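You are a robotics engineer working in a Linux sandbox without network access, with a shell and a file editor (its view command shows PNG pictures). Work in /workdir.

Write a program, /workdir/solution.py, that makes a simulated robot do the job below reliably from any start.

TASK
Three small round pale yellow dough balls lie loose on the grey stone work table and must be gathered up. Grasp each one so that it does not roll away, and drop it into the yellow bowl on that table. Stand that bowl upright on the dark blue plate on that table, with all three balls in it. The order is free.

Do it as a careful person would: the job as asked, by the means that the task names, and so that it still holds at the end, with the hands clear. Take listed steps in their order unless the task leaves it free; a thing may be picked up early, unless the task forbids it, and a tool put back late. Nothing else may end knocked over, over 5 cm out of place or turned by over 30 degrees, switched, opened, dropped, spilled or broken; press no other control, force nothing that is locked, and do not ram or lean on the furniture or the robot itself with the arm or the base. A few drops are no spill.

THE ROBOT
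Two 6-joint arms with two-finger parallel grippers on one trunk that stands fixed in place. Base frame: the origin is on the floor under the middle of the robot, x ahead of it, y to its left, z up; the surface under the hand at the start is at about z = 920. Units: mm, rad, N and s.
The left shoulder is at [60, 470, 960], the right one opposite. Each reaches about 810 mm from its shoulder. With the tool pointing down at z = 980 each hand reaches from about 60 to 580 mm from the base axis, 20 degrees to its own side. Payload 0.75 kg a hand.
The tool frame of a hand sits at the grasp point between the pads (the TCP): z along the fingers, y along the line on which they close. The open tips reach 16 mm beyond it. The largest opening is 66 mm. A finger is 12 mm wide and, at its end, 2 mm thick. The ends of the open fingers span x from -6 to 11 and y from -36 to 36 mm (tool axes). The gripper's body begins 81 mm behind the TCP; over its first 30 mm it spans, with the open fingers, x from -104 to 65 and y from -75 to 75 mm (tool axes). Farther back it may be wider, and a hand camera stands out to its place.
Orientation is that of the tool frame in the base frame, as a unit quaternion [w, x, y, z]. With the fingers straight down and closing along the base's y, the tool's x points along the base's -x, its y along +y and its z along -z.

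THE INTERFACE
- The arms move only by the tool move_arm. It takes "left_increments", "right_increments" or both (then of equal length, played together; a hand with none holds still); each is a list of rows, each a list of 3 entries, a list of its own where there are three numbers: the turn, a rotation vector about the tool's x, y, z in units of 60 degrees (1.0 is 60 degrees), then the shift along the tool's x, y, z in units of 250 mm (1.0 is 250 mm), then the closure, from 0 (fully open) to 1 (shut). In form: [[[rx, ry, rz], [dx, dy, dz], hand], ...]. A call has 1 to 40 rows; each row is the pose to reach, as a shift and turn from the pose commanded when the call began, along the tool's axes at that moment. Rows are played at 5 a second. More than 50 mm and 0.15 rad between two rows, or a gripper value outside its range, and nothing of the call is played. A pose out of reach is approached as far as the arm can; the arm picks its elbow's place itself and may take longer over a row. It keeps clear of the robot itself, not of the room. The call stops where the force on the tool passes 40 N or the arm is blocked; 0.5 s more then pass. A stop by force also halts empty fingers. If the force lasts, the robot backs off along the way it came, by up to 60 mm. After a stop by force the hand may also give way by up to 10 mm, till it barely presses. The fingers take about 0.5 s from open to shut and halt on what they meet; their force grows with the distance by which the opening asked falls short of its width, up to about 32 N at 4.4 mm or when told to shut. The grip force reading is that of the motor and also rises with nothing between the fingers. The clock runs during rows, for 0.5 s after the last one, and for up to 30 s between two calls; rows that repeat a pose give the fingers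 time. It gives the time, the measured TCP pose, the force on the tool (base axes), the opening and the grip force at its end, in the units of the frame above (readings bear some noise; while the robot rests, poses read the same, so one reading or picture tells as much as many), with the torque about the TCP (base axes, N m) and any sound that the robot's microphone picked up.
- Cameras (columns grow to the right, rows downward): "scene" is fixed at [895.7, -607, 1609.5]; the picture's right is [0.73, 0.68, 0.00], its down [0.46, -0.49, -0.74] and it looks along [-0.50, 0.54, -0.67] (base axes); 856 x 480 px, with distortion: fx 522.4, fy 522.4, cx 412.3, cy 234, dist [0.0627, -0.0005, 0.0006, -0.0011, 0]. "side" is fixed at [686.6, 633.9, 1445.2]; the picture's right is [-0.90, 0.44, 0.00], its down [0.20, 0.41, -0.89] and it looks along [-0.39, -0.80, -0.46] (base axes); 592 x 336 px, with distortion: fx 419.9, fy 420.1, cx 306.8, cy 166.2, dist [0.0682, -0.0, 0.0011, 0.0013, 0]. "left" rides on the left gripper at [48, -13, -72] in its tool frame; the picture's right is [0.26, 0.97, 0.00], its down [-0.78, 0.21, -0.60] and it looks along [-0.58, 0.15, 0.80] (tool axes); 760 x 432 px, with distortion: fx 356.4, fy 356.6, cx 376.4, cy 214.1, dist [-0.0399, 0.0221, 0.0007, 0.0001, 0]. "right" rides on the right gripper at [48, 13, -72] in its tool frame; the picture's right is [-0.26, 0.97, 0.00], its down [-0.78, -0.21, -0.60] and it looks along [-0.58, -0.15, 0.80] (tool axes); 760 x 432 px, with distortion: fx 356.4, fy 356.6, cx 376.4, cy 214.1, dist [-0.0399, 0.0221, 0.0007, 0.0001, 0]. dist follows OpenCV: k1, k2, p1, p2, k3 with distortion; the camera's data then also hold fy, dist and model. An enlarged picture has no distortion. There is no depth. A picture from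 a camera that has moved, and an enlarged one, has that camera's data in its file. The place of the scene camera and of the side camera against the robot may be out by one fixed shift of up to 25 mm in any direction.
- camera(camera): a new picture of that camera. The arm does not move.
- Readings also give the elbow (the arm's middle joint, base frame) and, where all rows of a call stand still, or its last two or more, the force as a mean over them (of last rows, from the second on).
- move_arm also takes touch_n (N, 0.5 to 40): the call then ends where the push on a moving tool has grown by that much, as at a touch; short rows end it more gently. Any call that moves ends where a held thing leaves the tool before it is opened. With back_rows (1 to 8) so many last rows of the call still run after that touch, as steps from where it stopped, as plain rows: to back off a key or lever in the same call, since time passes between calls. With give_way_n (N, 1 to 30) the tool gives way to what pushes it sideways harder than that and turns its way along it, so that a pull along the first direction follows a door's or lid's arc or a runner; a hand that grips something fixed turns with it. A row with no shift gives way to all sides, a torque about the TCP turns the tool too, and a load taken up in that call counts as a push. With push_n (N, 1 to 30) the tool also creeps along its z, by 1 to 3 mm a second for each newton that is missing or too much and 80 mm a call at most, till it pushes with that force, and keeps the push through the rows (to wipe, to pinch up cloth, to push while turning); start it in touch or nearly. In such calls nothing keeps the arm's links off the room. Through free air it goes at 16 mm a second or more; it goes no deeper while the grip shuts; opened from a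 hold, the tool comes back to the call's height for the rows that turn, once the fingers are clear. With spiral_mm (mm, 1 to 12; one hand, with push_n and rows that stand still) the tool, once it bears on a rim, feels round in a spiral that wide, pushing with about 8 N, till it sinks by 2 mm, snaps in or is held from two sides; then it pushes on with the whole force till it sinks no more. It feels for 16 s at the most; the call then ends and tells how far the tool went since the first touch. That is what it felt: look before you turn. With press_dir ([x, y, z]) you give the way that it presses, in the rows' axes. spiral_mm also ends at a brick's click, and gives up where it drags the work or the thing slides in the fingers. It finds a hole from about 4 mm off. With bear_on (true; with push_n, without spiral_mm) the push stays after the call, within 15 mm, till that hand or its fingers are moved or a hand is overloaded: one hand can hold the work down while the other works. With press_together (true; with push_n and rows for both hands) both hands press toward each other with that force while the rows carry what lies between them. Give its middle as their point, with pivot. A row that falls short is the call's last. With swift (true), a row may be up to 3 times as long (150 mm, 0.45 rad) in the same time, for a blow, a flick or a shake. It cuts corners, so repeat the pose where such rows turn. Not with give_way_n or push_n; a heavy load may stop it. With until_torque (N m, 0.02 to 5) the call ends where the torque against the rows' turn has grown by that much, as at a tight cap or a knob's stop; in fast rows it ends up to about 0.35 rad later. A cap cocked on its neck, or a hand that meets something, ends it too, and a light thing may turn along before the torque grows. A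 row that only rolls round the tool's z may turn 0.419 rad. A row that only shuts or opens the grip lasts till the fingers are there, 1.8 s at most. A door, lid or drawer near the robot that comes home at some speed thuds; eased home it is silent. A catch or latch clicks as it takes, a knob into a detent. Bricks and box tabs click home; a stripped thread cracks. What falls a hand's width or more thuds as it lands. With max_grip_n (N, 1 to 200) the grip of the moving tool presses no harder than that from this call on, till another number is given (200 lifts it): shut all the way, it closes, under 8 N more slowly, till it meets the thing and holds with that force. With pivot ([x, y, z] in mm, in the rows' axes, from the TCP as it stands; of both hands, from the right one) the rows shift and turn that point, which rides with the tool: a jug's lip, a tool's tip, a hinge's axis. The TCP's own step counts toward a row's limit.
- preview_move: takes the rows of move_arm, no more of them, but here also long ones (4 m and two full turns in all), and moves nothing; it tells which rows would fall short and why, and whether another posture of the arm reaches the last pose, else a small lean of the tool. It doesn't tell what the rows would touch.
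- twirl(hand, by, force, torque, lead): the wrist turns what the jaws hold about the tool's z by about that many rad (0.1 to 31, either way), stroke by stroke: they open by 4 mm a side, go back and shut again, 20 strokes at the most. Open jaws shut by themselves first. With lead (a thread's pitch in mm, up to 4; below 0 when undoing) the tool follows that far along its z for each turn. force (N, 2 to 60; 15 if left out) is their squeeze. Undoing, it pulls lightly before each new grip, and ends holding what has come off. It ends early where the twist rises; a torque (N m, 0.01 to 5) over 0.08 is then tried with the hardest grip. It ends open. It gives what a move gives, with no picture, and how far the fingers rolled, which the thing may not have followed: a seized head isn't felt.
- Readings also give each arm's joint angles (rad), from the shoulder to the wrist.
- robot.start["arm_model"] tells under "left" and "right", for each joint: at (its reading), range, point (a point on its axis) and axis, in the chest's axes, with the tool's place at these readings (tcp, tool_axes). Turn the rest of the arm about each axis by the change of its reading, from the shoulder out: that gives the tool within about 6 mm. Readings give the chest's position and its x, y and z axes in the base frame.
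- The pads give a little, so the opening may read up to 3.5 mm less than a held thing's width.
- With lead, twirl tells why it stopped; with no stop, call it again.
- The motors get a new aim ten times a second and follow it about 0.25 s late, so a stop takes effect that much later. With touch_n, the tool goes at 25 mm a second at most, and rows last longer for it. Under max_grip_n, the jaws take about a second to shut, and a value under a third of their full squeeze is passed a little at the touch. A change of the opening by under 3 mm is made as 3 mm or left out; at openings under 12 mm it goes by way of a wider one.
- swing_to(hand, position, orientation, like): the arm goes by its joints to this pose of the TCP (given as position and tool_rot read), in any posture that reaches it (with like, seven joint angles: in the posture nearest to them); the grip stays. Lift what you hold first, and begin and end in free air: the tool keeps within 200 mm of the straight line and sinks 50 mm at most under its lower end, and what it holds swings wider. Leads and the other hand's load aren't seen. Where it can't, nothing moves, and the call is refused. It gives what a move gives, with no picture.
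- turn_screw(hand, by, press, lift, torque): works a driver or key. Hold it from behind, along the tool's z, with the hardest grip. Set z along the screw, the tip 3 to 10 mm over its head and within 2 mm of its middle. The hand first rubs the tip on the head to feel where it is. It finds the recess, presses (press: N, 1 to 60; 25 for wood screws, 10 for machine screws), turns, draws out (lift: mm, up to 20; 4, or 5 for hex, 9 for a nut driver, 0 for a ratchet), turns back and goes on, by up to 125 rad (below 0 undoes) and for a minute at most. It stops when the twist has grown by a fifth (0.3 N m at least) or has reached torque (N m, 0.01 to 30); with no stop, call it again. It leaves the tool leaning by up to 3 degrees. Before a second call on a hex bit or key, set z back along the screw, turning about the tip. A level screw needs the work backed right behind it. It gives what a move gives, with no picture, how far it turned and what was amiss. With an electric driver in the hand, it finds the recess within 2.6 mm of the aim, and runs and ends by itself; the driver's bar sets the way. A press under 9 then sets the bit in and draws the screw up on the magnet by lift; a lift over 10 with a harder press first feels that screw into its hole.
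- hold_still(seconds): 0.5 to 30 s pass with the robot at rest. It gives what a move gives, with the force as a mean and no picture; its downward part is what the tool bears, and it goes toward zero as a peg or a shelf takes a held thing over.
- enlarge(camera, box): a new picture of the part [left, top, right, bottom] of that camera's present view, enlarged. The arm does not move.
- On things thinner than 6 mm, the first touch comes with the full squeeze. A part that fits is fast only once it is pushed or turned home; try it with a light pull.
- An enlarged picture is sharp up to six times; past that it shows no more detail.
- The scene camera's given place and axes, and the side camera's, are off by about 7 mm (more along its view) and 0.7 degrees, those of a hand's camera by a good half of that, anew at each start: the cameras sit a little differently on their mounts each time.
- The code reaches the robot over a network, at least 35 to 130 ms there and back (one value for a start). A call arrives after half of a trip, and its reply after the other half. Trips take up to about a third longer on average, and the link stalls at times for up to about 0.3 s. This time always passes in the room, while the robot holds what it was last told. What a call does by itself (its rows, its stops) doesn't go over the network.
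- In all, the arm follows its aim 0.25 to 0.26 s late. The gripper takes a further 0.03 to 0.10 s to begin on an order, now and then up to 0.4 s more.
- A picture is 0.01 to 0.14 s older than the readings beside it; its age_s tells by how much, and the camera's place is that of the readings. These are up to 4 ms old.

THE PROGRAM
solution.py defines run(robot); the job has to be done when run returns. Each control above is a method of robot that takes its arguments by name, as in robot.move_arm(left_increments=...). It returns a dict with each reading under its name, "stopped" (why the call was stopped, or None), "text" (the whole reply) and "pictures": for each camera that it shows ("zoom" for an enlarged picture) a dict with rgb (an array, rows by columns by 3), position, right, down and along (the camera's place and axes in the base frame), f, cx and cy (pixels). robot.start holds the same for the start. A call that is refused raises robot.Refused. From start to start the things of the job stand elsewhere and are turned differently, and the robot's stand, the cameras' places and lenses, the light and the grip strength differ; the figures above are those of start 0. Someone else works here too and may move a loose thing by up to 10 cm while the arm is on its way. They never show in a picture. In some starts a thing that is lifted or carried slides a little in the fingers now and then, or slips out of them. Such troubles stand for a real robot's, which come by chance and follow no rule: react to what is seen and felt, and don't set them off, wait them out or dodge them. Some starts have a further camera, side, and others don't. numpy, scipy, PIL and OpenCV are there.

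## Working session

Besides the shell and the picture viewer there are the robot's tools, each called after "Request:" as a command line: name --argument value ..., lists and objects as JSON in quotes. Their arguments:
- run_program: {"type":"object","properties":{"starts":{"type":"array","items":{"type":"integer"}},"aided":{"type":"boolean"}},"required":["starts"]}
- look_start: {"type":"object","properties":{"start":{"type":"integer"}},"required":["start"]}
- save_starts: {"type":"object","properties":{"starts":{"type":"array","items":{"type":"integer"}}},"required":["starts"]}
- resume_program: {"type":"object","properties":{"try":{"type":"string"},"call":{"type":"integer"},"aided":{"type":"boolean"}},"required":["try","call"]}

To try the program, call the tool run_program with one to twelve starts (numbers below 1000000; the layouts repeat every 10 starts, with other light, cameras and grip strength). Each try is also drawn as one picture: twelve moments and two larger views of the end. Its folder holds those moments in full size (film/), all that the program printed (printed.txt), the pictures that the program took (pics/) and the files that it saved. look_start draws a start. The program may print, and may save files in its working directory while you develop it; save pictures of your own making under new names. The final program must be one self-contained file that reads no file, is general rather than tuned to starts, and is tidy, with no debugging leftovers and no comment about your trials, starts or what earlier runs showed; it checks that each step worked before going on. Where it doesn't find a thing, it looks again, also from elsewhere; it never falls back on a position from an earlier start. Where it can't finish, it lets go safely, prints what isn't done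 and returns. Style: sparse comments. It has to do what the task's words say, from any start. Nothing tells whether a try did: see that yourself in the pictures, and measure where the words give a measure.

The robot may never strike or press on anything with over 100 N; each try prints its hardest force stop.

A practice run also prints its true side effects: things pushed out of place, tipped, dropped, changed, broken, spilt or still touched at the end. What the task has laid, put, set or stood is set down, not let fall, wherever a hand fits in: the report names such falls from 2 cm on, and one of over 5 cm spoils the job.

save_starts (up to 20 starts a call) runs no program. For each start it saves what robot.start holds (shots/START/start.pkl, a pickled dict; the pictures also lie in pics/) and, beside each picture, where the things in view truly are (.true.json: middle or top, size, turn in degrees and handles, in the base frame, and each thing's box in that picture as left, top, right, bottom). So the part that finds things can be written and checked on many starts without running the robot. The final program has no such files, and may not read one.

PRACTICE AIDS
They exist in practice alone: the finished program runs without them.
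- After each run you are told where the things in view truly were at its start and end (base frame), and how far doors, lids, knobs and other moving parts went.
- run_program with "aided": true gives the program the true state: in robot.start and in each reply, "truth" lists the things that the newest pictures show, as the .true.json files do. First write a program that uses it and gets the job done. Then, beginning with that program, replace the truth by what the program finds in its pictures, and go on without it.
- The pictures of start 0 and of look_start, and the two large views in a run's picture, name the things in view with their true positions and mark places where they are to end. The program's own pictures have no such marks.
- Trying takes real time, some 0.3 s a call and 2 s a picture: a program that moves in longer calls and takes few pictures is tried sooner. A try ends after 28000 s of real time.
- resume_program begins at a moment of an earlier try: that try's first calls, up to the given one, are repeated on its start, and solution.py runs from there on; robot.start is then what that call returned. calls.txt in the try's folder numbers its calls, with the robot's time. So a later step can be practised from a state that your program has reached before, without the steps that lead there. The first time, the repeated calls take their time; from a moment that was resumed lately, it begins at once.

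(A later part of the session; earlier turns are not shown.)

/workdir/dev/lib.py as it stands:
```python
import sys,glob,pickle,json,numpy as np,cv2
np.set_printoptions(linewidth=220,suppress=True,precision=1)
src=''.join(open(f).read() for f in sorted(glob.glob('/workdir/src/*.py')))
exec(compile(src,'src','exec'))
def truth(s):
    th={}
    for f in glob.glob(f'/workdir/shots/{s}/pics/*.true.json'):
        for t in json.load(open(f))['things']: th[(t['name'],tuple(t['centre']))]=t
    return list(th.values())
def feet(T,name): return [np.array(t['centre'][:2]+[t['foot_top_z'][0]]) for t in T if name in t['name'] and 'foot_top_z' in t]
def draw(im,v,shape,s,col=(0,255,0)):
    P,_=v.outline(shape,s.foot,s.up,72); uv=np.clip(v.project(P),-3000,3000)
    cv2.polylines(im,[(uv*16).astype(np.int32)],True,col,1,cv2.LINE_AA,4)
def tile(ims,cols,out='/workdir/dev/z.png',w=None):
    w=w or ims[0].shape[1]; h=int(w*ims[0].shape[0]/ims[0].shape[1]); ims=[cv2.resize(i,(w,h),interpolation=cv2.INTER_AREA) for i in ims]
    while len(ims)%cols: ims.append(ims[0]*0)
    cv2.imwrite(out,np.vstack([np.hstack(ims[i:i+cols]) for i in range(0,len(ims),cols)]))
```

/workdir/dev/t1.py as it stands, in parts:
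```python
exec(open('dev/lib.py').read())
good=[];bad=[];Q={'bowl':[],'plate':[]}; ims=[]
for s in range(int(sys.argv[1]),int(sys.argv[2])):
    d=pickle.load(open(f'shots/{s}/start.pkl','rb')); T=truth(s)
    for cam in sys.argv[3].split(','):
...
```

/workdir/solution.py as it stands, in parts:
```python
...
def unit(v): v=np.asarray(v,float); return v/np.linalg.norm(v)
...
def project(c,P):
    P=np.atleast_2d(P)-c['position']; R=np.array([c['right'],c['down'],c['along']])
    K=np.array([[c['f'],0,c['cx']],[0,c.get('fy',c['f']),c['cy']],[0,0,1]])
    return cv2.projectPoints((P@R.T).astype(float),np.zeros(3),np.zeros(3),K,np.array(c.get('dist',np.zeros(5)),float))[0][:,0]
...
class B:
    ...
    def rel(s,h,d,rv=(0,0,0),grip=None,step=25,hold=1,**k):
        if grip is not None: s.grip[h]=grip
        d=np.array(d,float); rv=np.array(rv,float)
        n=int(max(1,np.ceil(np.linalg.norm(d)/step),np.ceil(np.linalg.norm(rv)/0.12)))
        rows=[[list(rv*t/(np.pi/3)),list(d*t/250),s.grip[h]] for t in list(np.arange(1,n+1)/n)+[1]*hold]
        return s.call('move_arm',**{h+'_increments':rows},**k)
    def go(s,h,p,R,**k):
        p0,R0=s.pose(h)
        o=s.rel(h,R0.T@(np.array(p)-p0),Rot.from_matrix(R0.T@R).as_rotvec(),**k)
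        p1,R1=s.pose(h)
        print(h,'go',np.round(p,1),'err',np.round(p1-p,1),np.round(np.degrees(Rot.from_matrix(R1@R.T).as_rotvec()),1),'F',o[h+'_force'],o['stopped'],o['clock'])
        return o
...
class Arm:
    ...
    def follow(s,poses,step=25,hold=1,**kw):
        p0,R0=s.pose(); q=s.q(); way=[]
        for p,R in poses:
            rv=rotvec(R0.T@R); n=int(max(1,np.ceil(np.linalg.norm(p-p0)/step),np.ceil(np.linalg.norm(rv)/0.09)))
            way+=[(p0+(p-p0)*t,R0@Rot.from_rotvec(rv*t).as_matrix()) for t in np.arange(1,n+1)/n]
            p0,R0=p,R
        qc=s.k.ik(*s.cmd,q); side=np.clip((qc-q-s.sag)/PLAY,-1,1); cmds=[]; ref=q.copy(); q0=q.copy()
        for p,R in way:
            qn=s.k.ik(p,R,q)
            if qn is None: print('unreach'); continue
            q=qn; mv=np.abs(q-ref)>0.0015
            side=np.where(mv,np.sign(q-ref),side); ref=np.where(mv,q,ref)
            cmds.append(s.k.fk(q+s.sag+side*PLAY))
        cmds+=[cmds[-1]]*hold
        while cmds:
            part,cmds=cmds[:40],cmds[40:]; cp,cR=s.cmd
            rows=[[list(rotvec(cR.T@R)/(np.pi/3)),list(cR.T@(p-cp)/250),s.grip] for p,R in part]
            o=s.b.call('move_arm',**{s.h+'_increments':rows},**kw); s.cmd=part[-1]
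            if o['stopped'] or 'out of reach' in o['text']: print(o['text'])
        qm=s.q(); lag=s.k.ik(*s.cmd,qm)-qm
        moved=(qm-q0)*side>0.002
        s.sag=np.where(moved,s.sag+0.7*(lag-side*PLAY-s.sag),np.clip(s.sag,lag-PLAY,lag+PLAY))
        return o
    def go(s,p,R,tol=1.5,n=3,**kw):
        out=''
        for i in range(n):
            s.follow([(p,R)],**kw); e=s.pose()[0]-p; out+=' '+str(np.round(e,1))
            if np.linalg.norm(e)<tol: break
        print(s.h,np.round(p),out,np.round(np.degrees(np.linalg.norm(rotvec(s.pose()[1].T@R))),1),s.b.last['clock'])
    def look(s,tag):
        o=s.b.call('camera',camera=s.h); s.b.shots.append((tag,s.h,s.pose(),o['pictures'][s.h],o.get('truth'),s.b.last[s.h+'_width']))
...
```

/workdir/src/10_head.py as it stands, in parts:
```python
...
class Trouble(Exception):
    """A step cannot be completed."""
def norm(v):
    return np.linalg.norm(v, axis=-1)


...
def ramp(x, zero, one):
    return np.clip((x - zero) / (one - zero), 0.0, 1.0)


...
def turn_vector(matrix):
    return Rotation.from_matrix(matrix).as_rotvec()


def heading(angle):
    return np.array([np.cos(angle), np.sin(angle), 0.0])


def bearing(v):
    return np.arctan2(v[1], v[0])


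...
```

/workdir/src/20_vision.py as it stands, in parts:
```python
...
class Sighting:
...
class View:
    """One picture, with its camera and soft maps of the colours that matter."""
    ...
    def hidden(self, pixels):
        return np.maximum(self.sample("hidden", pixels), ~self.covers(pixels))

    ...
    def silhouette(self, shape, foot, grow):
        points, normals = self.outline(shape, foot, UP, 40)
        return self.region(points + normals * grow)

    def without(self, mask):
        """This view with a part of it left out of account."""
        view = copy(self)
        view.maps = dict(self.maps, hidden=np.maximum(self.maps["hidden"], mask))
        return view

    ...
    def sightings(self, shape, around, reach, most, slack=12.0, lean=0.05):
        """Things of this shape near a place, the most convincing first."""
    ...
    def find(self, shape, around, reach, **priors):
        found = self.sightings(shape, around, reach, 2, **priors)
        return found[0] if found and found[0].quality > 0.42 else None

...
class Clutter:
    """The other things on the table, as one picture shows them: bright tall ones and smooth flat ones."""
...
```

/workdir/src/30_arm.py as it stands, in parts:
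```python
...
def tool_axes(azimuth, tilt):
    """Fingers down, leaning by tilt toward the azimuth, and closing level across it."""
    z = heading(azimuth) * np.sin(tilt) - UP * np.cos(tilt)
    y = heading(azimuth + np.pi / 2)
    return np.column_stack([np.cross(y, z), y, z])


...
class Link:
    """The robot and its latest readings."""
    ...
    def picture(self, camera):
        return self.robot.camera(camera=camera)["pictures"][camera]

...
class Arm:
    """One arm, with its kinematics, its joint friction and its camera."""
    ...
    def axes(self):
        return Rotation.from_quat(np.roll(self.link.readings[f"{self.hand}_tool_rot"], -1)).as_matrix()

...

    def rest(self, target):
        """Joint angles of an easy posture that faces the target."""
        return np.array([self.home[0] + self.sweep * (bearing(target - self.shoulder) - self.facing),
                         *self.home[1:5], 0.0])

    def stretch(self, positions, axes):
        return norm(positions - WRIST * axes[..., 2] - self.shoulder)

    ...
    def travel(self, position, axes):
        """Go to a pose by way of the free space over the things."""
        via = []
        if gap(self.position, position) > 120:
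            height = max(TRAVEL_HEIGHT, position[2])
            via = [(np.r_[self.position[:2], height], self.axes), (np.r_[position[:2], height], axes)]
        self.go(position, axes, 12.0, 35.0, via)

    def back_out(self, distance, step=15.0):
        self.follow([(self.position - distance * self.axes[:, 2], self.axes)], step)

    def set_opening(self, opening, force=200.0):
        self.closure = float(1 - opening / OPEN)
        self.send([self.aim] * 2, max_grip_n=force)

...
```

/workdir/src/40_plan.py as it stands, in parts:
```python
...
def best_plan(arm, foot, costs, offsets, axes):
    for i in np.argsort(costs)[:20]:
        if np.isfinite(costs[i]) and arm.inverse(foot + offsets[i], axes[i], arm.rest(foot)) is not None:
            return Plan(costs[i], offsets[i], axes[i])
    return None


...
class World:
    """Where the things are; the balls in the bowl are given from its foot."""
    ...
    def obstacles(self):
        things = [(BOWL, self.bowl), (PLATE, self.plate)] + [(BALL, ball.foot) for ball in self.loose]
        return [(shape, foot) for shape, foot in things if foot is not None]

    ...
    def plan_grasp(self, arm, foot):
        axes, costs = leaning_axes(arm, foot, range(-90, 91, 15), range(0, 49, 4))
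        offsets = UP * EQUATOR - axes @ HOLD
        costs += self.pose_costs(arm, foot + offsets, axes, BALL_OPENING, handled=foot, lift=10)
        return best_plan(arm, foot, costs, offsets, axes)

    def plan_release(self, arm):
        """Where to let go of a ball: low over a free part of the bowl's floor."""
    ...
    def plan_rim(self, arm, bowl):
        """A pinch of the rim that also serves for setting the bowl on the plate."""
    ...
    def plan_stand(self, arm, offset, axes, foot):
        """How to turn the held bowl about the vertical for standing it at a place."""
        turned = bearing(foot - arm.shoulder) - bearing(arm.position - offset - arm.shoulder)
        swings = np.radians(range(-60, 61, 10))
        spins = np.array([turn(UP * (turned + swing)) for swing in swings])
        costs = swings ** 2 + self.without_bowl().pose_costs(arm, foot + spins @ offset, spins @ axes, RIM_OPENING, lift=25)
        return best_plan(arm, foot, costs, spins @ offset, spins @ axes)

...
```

```bash
cd /workdir; python3 - <<'E'
s=open('/workdir/src/30_arm.py').read()
a=s.index('    def rest(self'); b=s.index('    def stretch(self')
s=s[:a]+s[b:]
open('/workdir/src/30_arm.py','w').write(s)
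s=open('/workdir/src/40_plan.py').read()
s=s.replace('arm.rest(foot)','arm.joints')
open('/workdir/src/40_plan.py','w').write(s)
E
cat > dev/t4.py <<'E'
exec(open('dev/lib.py').read())
import time,types
for s in range(10):
    d=pickle.load(open(f'shots/{s}/start.pkl','rb')); T=truth(s)
    for t in T:
        if 'foot_top_z' not in t: t['foot_top_z']=[920,0]
    link=Link(types.SimpleNamespace(start=d)); arms=[Arm(link,h) for h in HANDS]
    w=World(feet(T,'bowl')[0],feet(T,'plate')[0],[Sighting(f,UP,1,1) for f in feet(T,'ball')])
    v=View(d['pictures']['scene'],fixed=True); b=v.find(BOWL,w.bowl,80); v=View(d['pictures']['scene'],w.bowl-b.foot,fixed=True)
    w.clutter=Clutter(v,w.obstacles())
    def D(a,p,f):
        if p is None: return '      -      '
        z=p.axes[:,2]; return '%5.2f t%2.0f s%4.0f'%(p.cost,np.degrees(np.arccos(-z[2])),np.degrees((bearing(p.axes[:,1])-np.pi/2-bearing(f-a.shoulder)+np.pi)%(2*np.pi)-np.pi))
    t0=time.time(); print(s,[a.mount for a in arms])
    for b in w.loose: print('   ball',b.foot,[D(a,w.plan_grasp(a,b.foot),b.foot) for a in arms])
    for ins in ([],[np.array([15,0,8.])]):
        w.inside=ins; ps=[w.plan_release(a) for a in arms]
        print('   rel',[(D(a,p,w.bowl),p and p.offset.round()) for a,p in zip(arms,ps)])
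    w.loose=[]; ps=[w.plan_rim(a,Sighting(w.bowl,UP,1)) for a in arms]
    print('   rim',[(D(a,p,w.bowl),p and p.offset.round()) for a,p in zip(arms,ps)],'%.1fs'%(time.time()-t0))
E
python3 dev/t4.py
```

```text
0 [array([-1. , -1.2,  2.5]), array([ 2.5, -2.2, -2.5])]
   ball [514. 135. 920.] [' 0.00 t12 s   0', '      -      ']
   ball [400.  53. 920.] [' 0.00 t12 s   0', ' 0.95 t24 s -30']
   ball [552.  30. 920.] [' 0.33 t36 s  15', ' 0.72 t48 s   0']
   rel [(' 1.91 t28 s   0', array([  8., -17.,  46.])), (' 0.18 t16 s   0', array([12., 17., 39.]))]
   rel [(' 1.35 t28 s   0', array([-9., 19., 72.])), (' 0.61 t10 s   0', array([-11., -15.,  64.]))]
   rim [('      -      ', None), (' 0.00 t19 s -15', array([ 44., -52.,  52.]))] 3.6s
1 [array([-5.8, -3. , -0.8]), array([ 1.2,  1.5, -2.8])]
   ball [559.  72. 920.] [' 1.69 t32 s   0', '      -      ']
   ball [409. -18. 920.] [' 0.16 t20 s -15', ' 0.56 t12 s  15']
   ball [554. -27. 920.] [' 2.34 t44 s  15', ' 0.28 t36 s   0']
   rel [(' 3.05 t40 s   0', array([-10.,  20.,  76.])), (' 0.18 t16 s   0', array([14., 15., 39.]))]
   rel [(' 2.13 t40 s   0', array([-10.,  20.,  80.])), (' 0.57 t10 s   0', array([-13., -13.,  64.]))]
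   rim [('      -      ', None), (' 0.00 t19 s -15', array([ 39., -56.,  52.]))] 3.0s
2 [array([-1.5, -1.5, -0.2]), array([-3.8, -2.8,  1.8])]
   ball [622. 228. 920.] [' 1.40 t28 s  60', '      -      ']
   ball [474. 144. 920.] [' 0.00 t12 s   0', '      -      ']
   ball [583. 180. 920.] [' 0.22 t28 s  45', '      -      ']
   rel [(' 0.18 t16 s   0', array([ 11., -17.,  39.])), (' 0.28 t16 s   0', array([11., 18., 39.]))]
   rel [(' 0.63 t10 s   0', array([-10.,  15.,  64.])), (' 0.64 t10 s   0', array([-10., -16.,  64.]))]
   rim [('      -      ', None), (' 0.08 t21 s -45', array([ 16., -66.,  52.]))] 4.2s
3 [array([-4.8,  1. ,  6.5]), array([-6.8, -0.8,  0.2])]
   ball [534.  26. 920.] [' 0.94 t40 s -30', ' 1.64 t36 s -15']
   ball [453.  98. 920.] [' 0.00 t12 s   0', ' 1.33 t44 s -30']
   ball [463.   4. 920.] [' 0.41 t28 s -15', ' 2.70 t36 s  60']
   rel [(' 1.15 t28 s   0', array([  8., -17.,  46.])), (' 0.18 t16 s   0', array([12., 17., 39.]))]
   rel [(' 1.00 t22 s   0', array([-9., 18., 65.])), (' 0.62 t10 s   0', array([-10., -15.,  64.]))]
   rim [('      -      ', None), (' 0.01 t19 s -30', array([ 32., -60.,  52.]))] 3.8s
4 [array([3.8, 4.5, 0.8]), array([ 2.5, -2.2, -3.5])]
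   ball [565.  -5. 920.] [' 1.64 t44 s -30', ' 1.85 t36 s   0']
   ball [477. -23. 920.] [' 1.55 t32 s -15', ' 2.97 t16 s  15']
   ball [623. -60. 920.] ['      -      ', ' 1.33 t48 s  15']
   rel [(' 3.62 t46 s   0', array([-12.,  20.,  76.])), (' 0.18 t16 s   0', array([15., 14., 39.]))]
   rel [(' 2.42 t46 s   0', array([-12.,  20.,  80.])), (' 0.55 t10 s   0', array([-13., -13.,  64.]))]
   rim [('      -      ', None), (' 0.01 t19 s -30', array([ 18., -66.,  52.]))] 2.5s
5 [array([-0.8,  4.5,  3.8]), array([ 5.5, -0.2, -5.5])]
   ball [595. 144. 920.] [' 0.13 t28 s   0', '      -      ']
   ball [473.  25. 920.] [' 0.07 t24 s   0', ' 2.49 t28 s -30']
   ball [570.  23. 920.] [' 0.77 t48 s -30', ' 1.68 t48 s  30']
   rel [(' 3.05 t40 s   0', array([-11.,  20.,  76.])), (' 0.18 t16 s   0', array([14., 15., 39.]))]
   rel [(' 1.93 t34 s   0', array([-11.,  19.,  72.])), (' 0.57 t10 s   0', array([-13., -13.,  64.]))]
   rim [('      -      ', None), (' 0.05 t19 s -45', array([  5., -68.,  52.]))] 2.9s
6 [array([-6. , -0.5,  7.5]), array([-7.5, -5. ,  2. ])]
   ball [472.  99. 920.] [' 0.09 t12 s  45', ' 4.20 t48 s  30']
   ball [521. 152. 920.] [' 0.09 t12 s  45', '      -      ']
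   ball [586. 115. 920.] [' 0.14 t28 s   0', '      -      ']
   rel [(' 1.15 t28 s   0', array([  9., -16.,  46.])), (' 0.18 t16 s   0', array([12., 17., 39.]))]
   rel [(' 0.98 t22 s   0', array([-10.,  18.,  65.])), (' 0.61 t10 s   0', array([-11., -15.,  64.]))]
   rim [('      -      ', None), (' 0.03 t19 s  45', array([-68.,  -8.,  52.]))] 3.5s
7 [array([ 4. , -3. , -4.2]), array([-5.8,  0.5,  7.2])]
   ball [518. 115. 920.] [' 0.01 t16 s   0', '      -      ']
   ball [388.  -2. 920.] [' 0.13 t20 s -45', ' 0.23 t12 s   0']
   ball [418.  63. 920.] [' 0.01 t12 s -15', ' 0.35 t28 s   0']
   rel [(' 1.80 t28 s   0', array([  8., -17.,  46.])), (' 0.18 t16 s   0', array([12., 17., 39.]))]
   rel [(' 1.36 t28 s   0', array([-9., 19., 72.])), (' 0.61 t10 s   0', array([-11., -15.,  64.]))]
   rim [('      -      ', None), (' 0.01 t19 s  30', array([-68.,  10.,  52.]))] 3.5s
8 [array([ 2. , -0.5, -7. ]), array([-2. ,  1.8, -2.2])]
   ball [383. 114. 920.] [' 1.15 t32 s  90', ' 1.17 t36 s -15']
   ball [352.  47. 920.] [' 0.02 t 8 s -15', ' 0.03 t20 s   0']
   ball [472.   6. 920.] [' 1.71 t32 s  30', ' 0.83 t28 s -15']
   rel [(' 3.72 t46 s   0', array([-11.,  21.,  76.])), (' 0.18 t16 s   0', array([15., 14., 39.]))]
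   rel [(' 2.54 t46 s   0', array([-11.,  21.,  80.])), (' 0.56 t10 s   0', array([-13., -13.,  64.]))]
   rim [('      -      ', None), (' 1.26 t53 s  30', array([-67.,  10.,  49.]))] 2.9s
9 [array([-6. , -2. ,  5.2]), array([-1.5,  0.8, -4.8])]
   ball [612. 263. 920.] [' 0.03 t20 s   0', '      -      ']
   ball [438. 148. 920.] [' 0.17 t12 s -60', '      -      ']
   ball [532. 248. 920.] [' 0.00 t12 s   0', '      -      ']
   rel [(' 0.18 t16 s   0', array([ 12., -17.,  39.])), (' 1.13 t22 s   0', array([10., 17., 39.]))]
   rel [(' 0.61 t10 s   0', array([-11.,  15.,  64.])), (' 0.95 t16 s   0', array([-10., -17.,  65.]))]
   rim [(' 1.76 t53 s  30', array([19., 65., 49.])), (' 0.08 t19 s -60', array([  3., -68.,  52.]))] 3.7s
```

```bash
cd /workdir; cat > src/50_job.py <<'E'
# ---------------------------------------------------------------- the job

CARRY_HEIGHT = TABLE + 105
ON_PLATE = 22.0


class Job:
    def __init__(self, robot):
        self.link = Link(robot)
        self.arms = [Arm(self.link, hand) for hand in HANDS]
        self.world = World()
        self.shift = np.zeros(3)
        self.refuted = []
        self.scene_camera = np.array(robot.start["pictures"]["scene"]["position"])

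    def scene(self):
        return View(self.link.picture("scene"), self.shift, fixed=True)

    def nearest_arm(self, place):
        return min(self.arms, key=lambda arm: gap(arm.shoulder, place))

    def park(self, arm):
        """Draw the arm aside, out of the scene camera's way."""
        if arm.parked:
            return
        sights = unit(WORK_CENTRE + np.array([[-200, 0, 0], [0, 250, 0], [0, -250, 0]]) - self.scene_camera)
        for azimuth in np.sign(arm.shoulder[1]) * np.radians([0, 35, 70]):
            position = np.r_[(arm.shoulder + 250 * heading(azimuth))[:2], TRAVEL_HEIGHT + 10]
            if norm(np.cross(position + UP * 100 - self.scene_camera, sights)).min() > 200:
                break
        arm.travel(position, tool_axes(azimuth, 0.17))
        arm.parked = True

    def view_from_above(self, arm, place):
        for other in self.arms:
            if other is not arm:
                self.park(other)
        away = bearing(place - arm.shoulder)
        reach = max(gap(place, arm.shoulder) - 90, 220)
        arm.travel(np.r_[(arm.shoulder + reach * heading(away))[:2], TRAVEL_HEIGHT], tool_axes(away, 0.17))
        return arm.look()

    def observe(self, view):
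        """Take in what a picture shows; what it hides is taken to be where it was."""
        world = self.world
        found = {}
        for name, shape in (("bowl", BOWL), ("plate", PLATE)):
            known = getattr(world, name)
            around, reach = (WORK_CENTRE, WORK_RADIUS) if known is None else (np.r_[known[:2], TABLE], 150)
            found[name] = seen = view.find(shape, around, reach)
            if seen:
                setattr(world, name, np.r_[seen.foot[:2], TABLE])
            if shape is BOWL and world.bowl is not None:
                view = view.without(view.silhouette(BOWL, world.bowl, 3))
        if found["bowl"] and world.plate is not None and gap(world.bowl, world.plate) < 90:
            ray = world.bowl + UP * BOWL.height - view.origin
            world.bowl = world.bowl + (ray / ray[2] if view.fixed else UP) * PLATE_FLOOR
        balls = [ball for ball in view.sightings(BALL, WORK_CENTRE, WORK_RADIUS, 25, slack=3 if view.fixed else 12)
                 if gap(ball.foot, self.nearest_arm(ball.foot).shoulder) < 830
                 and all(gap(ball.foot, place) > 25 for place in self.refuted)]
        for ball in balls:
            ball.foot[2] = TABLE
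        world.loose = balls + [ball for ball in world.loose if view.hidden(view.project(ball.foot[None] + UP * EQUATOR))[0] > 0.5
                               and all(gap(ball.foot, other.foot) > 35 for other in balls)]
        return found

    def align(self, known, seen):
        """Bring the scene camera's findings into line with what a hand camera saw."""
        world, delta = self.world, (seen - known) * [1, 1, 0]
        self.shift = self.shift + delta
        self.refuted = [place + delta for place in self.refuted]
        for _, foot in world.obstacles():
            foot += delta
        if world.clutter:
            world.clutter.view.origin = world.clutter.view.origin + delta

    def survey(self):
        for arm in self.arms:
            self.park(arm)
        view = self.scene()
        self.observe(view)
        self.world.clutter = Clutter(view, self.world.obstacles())

    def register(self):
        view = self.view_from_above(self.nearest_arm(self.world.bowl), self.world.bowl)
        self.observe(self.scene())
        seen = view.find(BOWL, self.world.bowl, 90)
        if seen is None:
            raise Trouble("the bowl is not where the scene camera shows it")
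        self.align(self.world.bowl, seen.foot)

    def choose_ball(self):
        options = []
        for arm in self.arms:
            release = self.world.plan_release(arm)
            for ball in self.world.loose:
                grasp = self.world.plan_grasp(arm, ball.foot)
                if grasp:
                    cost = grasp.cost + (release.cost if release else 12) + 40 * ramp(ball.quality, 0.6, 0.3)
                    options.append((cost, arm, ball))
        if not options:
            raise Trouble("no ball can be grasped")
        return min(options, key=lambda option: option[0])[1:]

    def pick_ball(self, arm, ball):
        world = self.world
        seen = self.view_from_above(arm, ball.foot).find(BALL, ball.foot, 35)
        if seen is None:
            self.refuted.append(ball.foot.copy())
            raise Trouble("a ball is not where it was seen")
        self.align(ball.foot, seen.foot)
        arm.set_opening(BALL_OPENING)
        plan = world.plan_grasp(arm, ball.foot)
        if plan is None:
            raise Trouble("there is no room to grasp a ball")
        foot = seen.foot
        for standoff in (120, 60, 25, 0, 0, 0):
            target = foot + plan.offset + plan.axes @ [max(standoff - 60, 0) / 2, 0, -standoff]
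            arm.go(target, plan.axes, 3.0 + standoff / 15, 12.0 + standoff / 8)
            seen = arm.look().find(BALL, foot, 30)
            if seen is None:
                raise Trouble("a ball was lost from sight")
            foot = seen.foot
            miss = (foot + UP * EQUATOR - arm.position) @ arm.axes - HOLD
            if standoff == 0 and np.abs(miss).max() < 3.0:
                break
        arm.set_opening(0, force=4.0)
        if not 30 < arm.width < 46:
            raise Trouble("the fingers missed a ball")
        world.loose.remove(ball)
        clear = arm.position - 25 * arm.axes[:, 2]
        arm.go(np.r_[clear[:2], CARRY_HEIGHT], arm.axes, 12.0, 15.0, via=[(clear, arm.axes)])

    def drop_ball(self, arm):
        world = self.world
        self.observe(self.scene())
        plan = world.plan_release(arm)
        if plan is None:
            raise Trouble("the bowl is out of reach")
        foot = world.bowl
        for height in (CARRY_HEIGHT + 10, None):
            target = foot + plan.offset
            if height:
                back = min((height - target[2]) / -plan.axes[2, 2], 45)
                target = np.r_[(target - back * plan.axes[:, 2])[:2], height]
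            arm.go(target, plan.axes, 5.0, 20.0)
            view = arm.look()
            held = arm.position + arm.axes @ HOLD - UP * EQUATOR
            seen = view.without(view.silhouette(BALL, held, 6)).find(BOWL, foot, 60)
            if seen and height:
                foot = seen.foot
        world.inside.append((held - foot) * [1, 1, 0] + UP * BOWL_FLOOR)
        arm.set_opening(RELEASE_OPENING)
        arm.back_out(50)
        arm.set_opening(OPEN)
        self.view_from_above(arm, world.bowl)

    def move_bowl(self):
        world = self.world
        plans = [(world.plan_rim(arm, Sighting(world.bowl, UP, 1)), arm) for arm in self.arms]
        plans = [(plan, arm) for plan, arm in plans if plan]
        if not plans:
            raise Trouble("neither arm reaches both the bowl and the plate")
        plan, arm = min(plans, key=lambda option: option[0].cost)
        seen = self.view_from_above(arm, world.bowl).find(BOWL, world.bowl, 40)
        if seen is None:
            raise Trouble("the bowl is not where it was seen")
        self.align(world.bowl, seen.foot)
        arm.set_opening(RIM_OPENING)
        foot = seen.foot
        for standoff in (110, 50, 0):
            arm.go(foot + plan.offset - standoff * plan.axes[:, 2], plan.axes, 3.0 + standoff / 20, 15.0)
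            seen = arm.look().find(BOWL, foot, 30)
            if seen and standoff:
                foot = seen.foot
        arm.set_opening(0)
        offset, axes = arm.position - foot, arm.axes
        arm.go(arm.position + UP * BOWL_LIFT, axes, 6.0, 8.0)
        arm.look()
        self.scene()
        plan = world.plan_stand(arm, offset, axes, world.plate + UP * PLATE_FLOOR)
        goal = np.r_[world.plate[:2], foot[2] + PLATE_FLOOR] + plan.offset
        arm.go(goal + UP * (BOWL_LIFT - PLATE_FLOOR), plan.axes, 6.0, 15.0)
        arm.look()
        self.scene()
        arm.go(goal - UP * 5, plan.axes, 6.0, 5.0)
        arm.look()
        arm.set_opening(RIM_OPENING)
        arm.back_out(70)
        arm.set_opening(OPEN)
        self.view_from_above(arm, world.plate)

    def run(self):
        self.survey()
        self.register()
        for _ in range(5):
            self.survey()
            if not self.world.loose or len(self.world.inside) == BALLS:
                break
            arm, ball = self.choose_ball()
            try:
                self.pick_ball(arm, ball)
                self.drop_ball(arm)
            except Trouble as trouble:
                print(trouble)
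                arm.set_opening(OPEN)
                arm.back_out(50)
        self.survey()
        self.move_bowl()
        self.survey()


def run(robot):
    Job(robot).run()
E
cat > dev/debug.py <<'E'


# ---- dev only
import pickle as _pk, traceback as _tb, functools as _ft, time as _time
np.set_printoptions(precision=1, suppress=True, linewidth=200)
_LOG = []
_STATE = {"n": 0, "truth": None, "clock": 0, "t0": _time.process_time()}


class _Spy:
    def __init__(self, robot):
        self._r, self.start, self.Refused = robot, robot.start, robot.Refused
        _LOG.append(("start", None, self._strip(robot.start)))

    def _strip(self, o):
        o = dict(o)
        if "pictures" in o:
            o["pictures"] = {c: {k: v for k, v in p.items() if k != "rgb"} for c, p in o["pictures"].items()}
        return o

    def __getattr__(self, name):
        def call(**k):
            o = getattr(self._r, name)(**k)
            _STATE["n"] += 1
            _STATE["clock"] = o.get("clock", _STATE["clock"])
            if o.get("truth"):
                _STATE["truth"] = o["truth"]
            _LOG.append((name, k, self._strip(o)))
            if name != "move_arm":
                print(f"      #{_STATE['n']} {name} {k}")
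            elif o["stopped"] or "out of reach" in o["text"] or "sound" in o["text"] or "heard" in o["text"]:
                print(f"      #{_STATE['n']} TEXT", o["text"][:400].replace("\n", " | "))
            return o
        return call


def _true(shape, foot):
    name = "ball" if shape is BALL else "bowl" if shape is BOWL else "plate"
    feet = [np.r_[t["centre"][:2], t["foot_top_z"][0]] for t in _STATE["truth"] or [] if name in t["name"] and t.get("foot_top_z")]
    return f" err {foot - min(feet, key=lambda f: norm(f - foot))}" if feet else ""


def _wrap(cls, name, show):
    old = getattr(cls, name)

    @_ft.wraps(old)
    def new(self, *a, **k):
        out = old(self, *a, **k)
        show(self, out, *a, **k)
        return out
    setattr(cls, name, new)


def _enter(cls, name):
    old = getattr(cls, name)

    @_ft.wraps(old)
    def new(self, *a, **k):
        print(f"== {name} after #{_STATE['n']} t={_STATE['clock']:.0f}", *[getattr(x, "hand", getattr(x, "foot", "")) for x in a])
        return old(self, *a, **k)
    setattr(cls, name, new)


def _nm(shape):
    return "ball" if shape is BALL else "bowl" if shape is BOWL else "plate"


_wrap(View, "find", lambda s, o, shape, around, *a, **k: print(
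    f"      {'scene' if s.fixed else 'hand'} {_nm(shape)}", f"None near {around}" if o is None else
    f"{o.foot} d {o.foot - around} q {o.quality:.2f} sup {o.support:.2f} lean {np.degrees(np.arccos(min(1, o.up[2]))):.0f}" + _true(shape, o.foot)))
_wrap(Arm, "go", lambda s, o, p, ax, *a, **k: print(
    f"   #{_STATE['n']} {s.hand} go {p} miss {s.position - p} {np.degrees(norm(turn_vector(s.axes.T @ ax))):.1f}deg tilt {np.degrees(np.arccos(-ax[2, 2])):.0f} w {s.width} F {np.array(s.link.readings[s.hand + '_force'])}"))
_wrap(Arm, "set_opening", lambda s, o, *a, **k: print(
    f"   #{_STATE['n']} {s.hand} opening {a} {k} -> {s.width} grip {s.link.readings[s.hand + '_grasp_force']}"))
_wrap(Job, "observe", lambda s, o, *a, **k: print(
    "      loose", *[f"{b.foot[:2]} q{b.quality:.2f}" for b in s.world.loose], "inside", *[b[:2] for b in s.world.inside], "shift", s.shift[:2]))
for _n in ("survey", "register", "pick_ball", "drop_ball", "move_bowl", "pick_bowl", "stand_bowl", "search", "count", "recover", "put_down"):
    if hasattr(Job, _n):
        _enter(Job, _n)
_run = run


def run(robot):
    try:
        _run(_Spy(robot))
    except Exception:
        print(_tb.format_exc())
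    finally:
        print(f"calls {_STATE['n']} clock {_STATE['clock']:.0f} cpu {_time.process_time() - _STATE['t0']:.0f}")
        _pk.dump(_LOG, open("log.pkl", "wb"))
E
cat > dev/mk.sh <<'E'
#!/bin/bash
cd /workdir
if [ "$1" = final ]; then cat src/*.py > solution.py; else cat src/*.py dev/debug.py > solution.py; fi
python3 -c "import ast;ast.parse(open('solution.py').read())" && wc -l solution.py
E
chmod +x dev/mk.sh; dev/mk.sh
```

```text
1007 solution.py
```

Request:
run_program --starts '[0,4]' --aided true

```text
start 0: the program ran to its end; ended at 156 s after 113 calls; force stops 0; side effects: none; picture: runs/006_start0/film.png
truly, at the start (base frame, mm): masa ball middle [514.0, 135.0, 935.0], turned -22.0 degrees; egg bowl middle [336.0, -103.0, 950.0], turned -135.0 degrees; masa ball middle [400.0, 53.0, 935.0], turned -40.0 degrees; masa ball middle [552.0, 30.0, 935.0], turned 136.0 degrees; side plate middle [545.0, -284.0, 932.0], turned 161.0 degrees; kitchen scale tare button middle [689.0, -139.0, 939.0], slid to -0.0 (shut 0.0, open 2.0)
truly, at the end (base frame, mm): masa ball middle [548.0, -342.0, 961.0], turned -81.0 degrees; egg bowl middle [559.0, -316.0, 965.0], turned -155.0 degrees; masa ball middle [526.0, -312.0, 956.0], turned -108.0 degrees; masa ball middle [579.0, -319.0, 957.0], turned 119.0 degrees; side plate middle [545.0, -284.0, 932.0], turned 162.0 degrees
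truly, parts that move: kitchen scale tare button slides from 0 (shut) to 2 (open) mm: -0 at the start, -0 to -0 on the way, -0 at the end; pasta roller crank turns from 0 (shut) to 360 (open) degrees: 0 at the start, 0 to 0 on the way, 0 at the end; front pasta roll turns from 0 (shut) to 360 (open) degrees: 0 at the start, 0 to 0 on the way, 0 at the end; pasta thickness dial turns from 0 (shut) to 180 (open) degrees: -0 at the start, -0 to -0 on the way, -0 at the end; back pasta roll turns from 0 (shut) to 360 (open) degrees: 0 at the start, 0 to 0 on the way, 0 at the end
era': 'scene'}
      scene bowl [ 343.6 -121.3  920. ] d [-0.1 -0.   0. ] q 0.92 sup 0.83 lean 2 err [  7.6 -18.3   0. ]
      scene plate [ 571.5 -316.1  920. ] d [0.  0.1 0. ] q 0.84 sup 0.72 lean 4 err [ 26.5 -32.1   0. ]
      loose inside [14. 14.] [  8.  -18.2] [-20.6   2.1] shift [ 61.9 -38.8]
== move_bowl after #85 t=120
   #86 right go [ 286.9 -191.1 1150. ] miss [ 0.  -0.7 -2.7] 0.2deg tilt 10 w 65.9 F [ -8.9 -11.4 -12.9]
      #87 camera {'camera': 'right'}
      hand bowl [ 346.6 -116.4  923. ] d [3.  4.8 3. ] q 0.79 sup 0.72 lean 1 err [ 10.6 -13.4   3. ]
   #88 right opening (26.0,) {} -> 26.0 grip 0.1
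   #89 right go [ 386.5 -212.6 1078.6] miss [ 1.4 -0.1 -1.5] 0.3deg tilt 19 w 26.0 F [-15.5  -8.7  -8. ]
      #90 camera {'camera': 'right'}
      hand bowl [ 340.4 -111.8  913.1] d [-6.2  4.6 -9.9] q 0.73 sup 0.29 lean 1 err [ 4.4 -8.8 -6.9]
   #91 right go [ 373.4 -189.7 1011.9] miss [ 1.1 -0.2  1. ] 0.2deg tilt 19 w 26.0 F [3.8 2.1 7.6]
      #92 camera {'camera': 'right'}
      hand bowl [ 341.3 -105.9  910.1] d [ 0.8  6.  -3. ] q 0.73 sup 0.29 lean 1 err [ 5.3 -2.9 -9.9]
   #93 right go [ 368.4 -168.5  961.7] miss [ 0.2  0.  -0.4] 0.2deg tilt 19 w 26.0 F [3.6 1.8 6.8]
      #94 camera {'camera': 'right'}
      hand bowl [ 343.2 -101.5  911.7] d [1.9 4.4 1.6] q 0.62 sup 0.25 lean 0 err [ 7.2  1.5 -8.3]
   #95 right opening (0,) {} -> 4.8 grip 32.4
   #97 right go [ 367.7 -168.2 1001.6] miss [ 0.3 -0.2 -1.5] 0.3deg tilt 19 w 4.4 F [  1.    2.2 -10.3]
      #98 camera {'camera': 'right'}
      #99 camera {'camera': 'scene'}
   #100 right go [ 560.2 -377.4 1001.6] miss [-0.8 -0.4 -0.5] 0.3deg tilt 19 w 4.2 F [-24.5   0.1 -11.5]
      #101 camera {'camera': 'right'}
      #102 camera {'camera': 'scene'}
   #105 right go [ 560.2 -377.4  965.6] miss [0.5 1.7 5.2] 0.6deg tilt 19 w 4.2 F [ 2.2  0.8 12.4]
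      #106 camera {'camera': 'right'}
   #107 right opening (26.0,) {} -> 26.5 grip 1.0
   #109 right opening (66.0,) {} -> 65.9 grip 0.1
   #110 right go [ 488.4 -337.8 1150. ] miss [ 1.1 -1.  -2.8] 0.1deg tilt 10 w 65.9 F [ -3.4  -1.7 -11.5]
      #111 camera {'camera': 'right'}
== survey after #111 t=153
   #112 right go [ 310.1 -470.  1160. ] miss [-1.2  1.   2.6] 0.5deg tilt 10 w 65.9 F [11.6  1.6  9.8]
      #113 camera {'camera': 'scene'}
      scene bowl None near [ 346.6 -116.4  920. ]
      scene plate None near [ 574.4 -311.2  920. ]
      loose inside [14. 14.] [  8.  -18.2] [-20.6   2.1] shift [ 64.9 -34. ]
calls 113 clock 155 cpu 16

start 4: the program ran to its end; ended at 148 s after 110 calls; force stops 0; side effects: none; picture: runs/006_start4/film.png
truly, at the start (base frame, mm): masa ball middle [565.0, -5.0, 935.0], turned 126.0 degrees; egg bowl middle [416.0, -139.0, 950.0], turned 54.0 degrees; masa ball middle [477.0, -23.0, 935.0], turned 119.0 degrees; masa ball middle [623.0, -60.0, 935.0], turned 31.0 degrees; side plate middle [586.0, -307.0, 932.0], turned 165.0 degrees
truly, at the end (base frame, mm): masa ball middle [562.0, -311.0, 949.0], turned 97.0 degrees; egg bowl middle [588.0, -305.0, 959.0], turned 26.0 degrees; masa ball middle [571.0, -274.0, 952.0], turned 0.0 degrees; masa ball middle [601.0, -303.0, 949.0], turned -1.0 degrees; side plate middle [586.0, -307.0, 932.0], turned 165.0 degrees
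truly, parts that move: kitchen scale tare button slides from 0 (shut) to 2 (open) mm: -0 at the start, -0 to -0 on the way, -0 at the end; front pasta roll turns from 0 (shut) to 360 (open) degrees: 0 at the start, 0 to 0 on the way, 0 at the end; pasta thickness dial turns from 0 (shut) to 180 (open) degrees: -0 at the start, -0 to -0 on the way, -0 at the end; back pasta roll turns from 0 (shut) to 360 (open) degrees: 0 at the start, 0 to 0 on the way, 0 at the end; pasta roller crank turns from 0 (shut) to 360 (open) degrees: 0 at the start, 0 to 0 on the way, 0 at the end
a': 'scene'}
      scene bowl [ 399.7 -139.4  920. ] d [-0.1 -0.1  0. ] q 0.93 sup 0.74 lean 2 err [-16.3  -0.4   0. ]
      scene plate [ 573.5 -308.9  920. ] d [-0.  0.  0.] q 0.76 sup 0.71 lean 1 err [-12.5  -1.9   0. ]
      loose inside [14.5 14.2] [-13.  -11.4] [-10.5  17.9] shift [ 5.9 30.3]
== move_bowl after #84 t=114
   #85 right go [ 335.2 -202.2 1150. ] miss [ 2.4 -1.1 -1.5] 0.2deg tilt 10 w 65.7 F [-11.8 -11.  -13.6]
      #86 camera {'camera': 'right'}
      hand bowl [ 409.2 -137.4  924.8] d [9.5 2.  4.8] q 0.74 sup 0.82 lean 1 err [-6.8  1.6  4.8]
   #87 right opening (26.0,) {} -> 25.6 grip 0.1
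   #88 right go [ 437.7 -237.5 1080.4] miss [-0.8  1.1 -1.7] 0.8deg tilt 19 w 25.6 F [-16.9  -6.6  -8.8]
      #89 camera {'camera': 'right'}
      hand bowl [ 414.6 -139.1  927.9] d [ 5.5 -1.7  3. ] q 0.97 sup 0.39 lean 1 err [-1.4 -0.1  7.9]
   #90 right go [ 438.3 -220.3 1026.7] miss [-0.4 -0.4  0.9] 0.3deg tilt 19 w 25.6 F [ 2.9 -0.4  7.1]
      #91 camera {'camera': 'right'}
      hand bowl [ 415.1 -140.4  927.4] d [ 0.5 -1.3 -0.5] q 0.87 sup 0.35 lean 0 err [-0.9 -1.4  7.4]
   #92 right go [ 434.8 -205.8  979. ] miss [ 0.   0.2 -0.1] 0.4deg tilt 19 w 25.6 F [2.8 1.6 7.3]
      #93 camera {'camera': 'right'}
      hand bowl [ 416.9 -139.8  925.2] d [ 1.8  0.6 -2.2] q 0.73 sup 0.29 lean 0 err [ 0.9 -0.8  5.2]
   #94 right opening (0,) {} -> 2.9 grip 31.7
   #96 right go [ 434.6 -205.6 1020.3] miss [ 0.8  0.3 -1.1] 0.4deg tilt 19 w 2.9 F [ 6.8  3.9 -8.3]
      #97 camera {'camera': 'right'}
      #98 camera {'camera': 'scene'}
   #99 right go [ 572.4 -374.1 1020.3] miss [-1.8  2.2  0.4] 0.3deg tilt 19 w 2.9 F [-26.7  -1.4 -12.7]
      #100 camera {'camera': 'right'}
      #101 camera {'camera': 'scene'}
   #102 right go [ 572.4 -374.1  984.3] miss [ 1.4 -0.8  1.8] 0.6deg tilt 19 w 2.9 F [16.9 -0.6 14.8]
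      #103 camera {'camera': 'right'}
   #104 right opening (26.0,) {} -> 25.9 grip 0.1
   #106 right opening (66.0,) {} -> 65.9 grip 0.0
   #107 right go [ 497.  -333.7 1150. ] miss [-0.4 -1.6  2.8] 0.5deg tilt 10 w 65.9 F [ -1.3  -0.9 -10. ]
      #108 camera {'camera': 'right'}
== survey after #108 t=145
   #109 right go [ 310.1 -470.  1160. ] miss [-3.2  1.8  3.9] 0.9deg tilt 10 w 65.9 F [10.8  0.4  9. ]
      #110 camera {'camera': 'scene'}
      scene bowl None near [ 409.2 -137.4  920. ]
      scene plate None near [ 582.9 -306.9  920. ]
      loose inside [14.5 14.2] [-13.  -11.4] [-10.5  17.9] shift [15.4 32.3]
calls 110 clock 148 cpu 13
```

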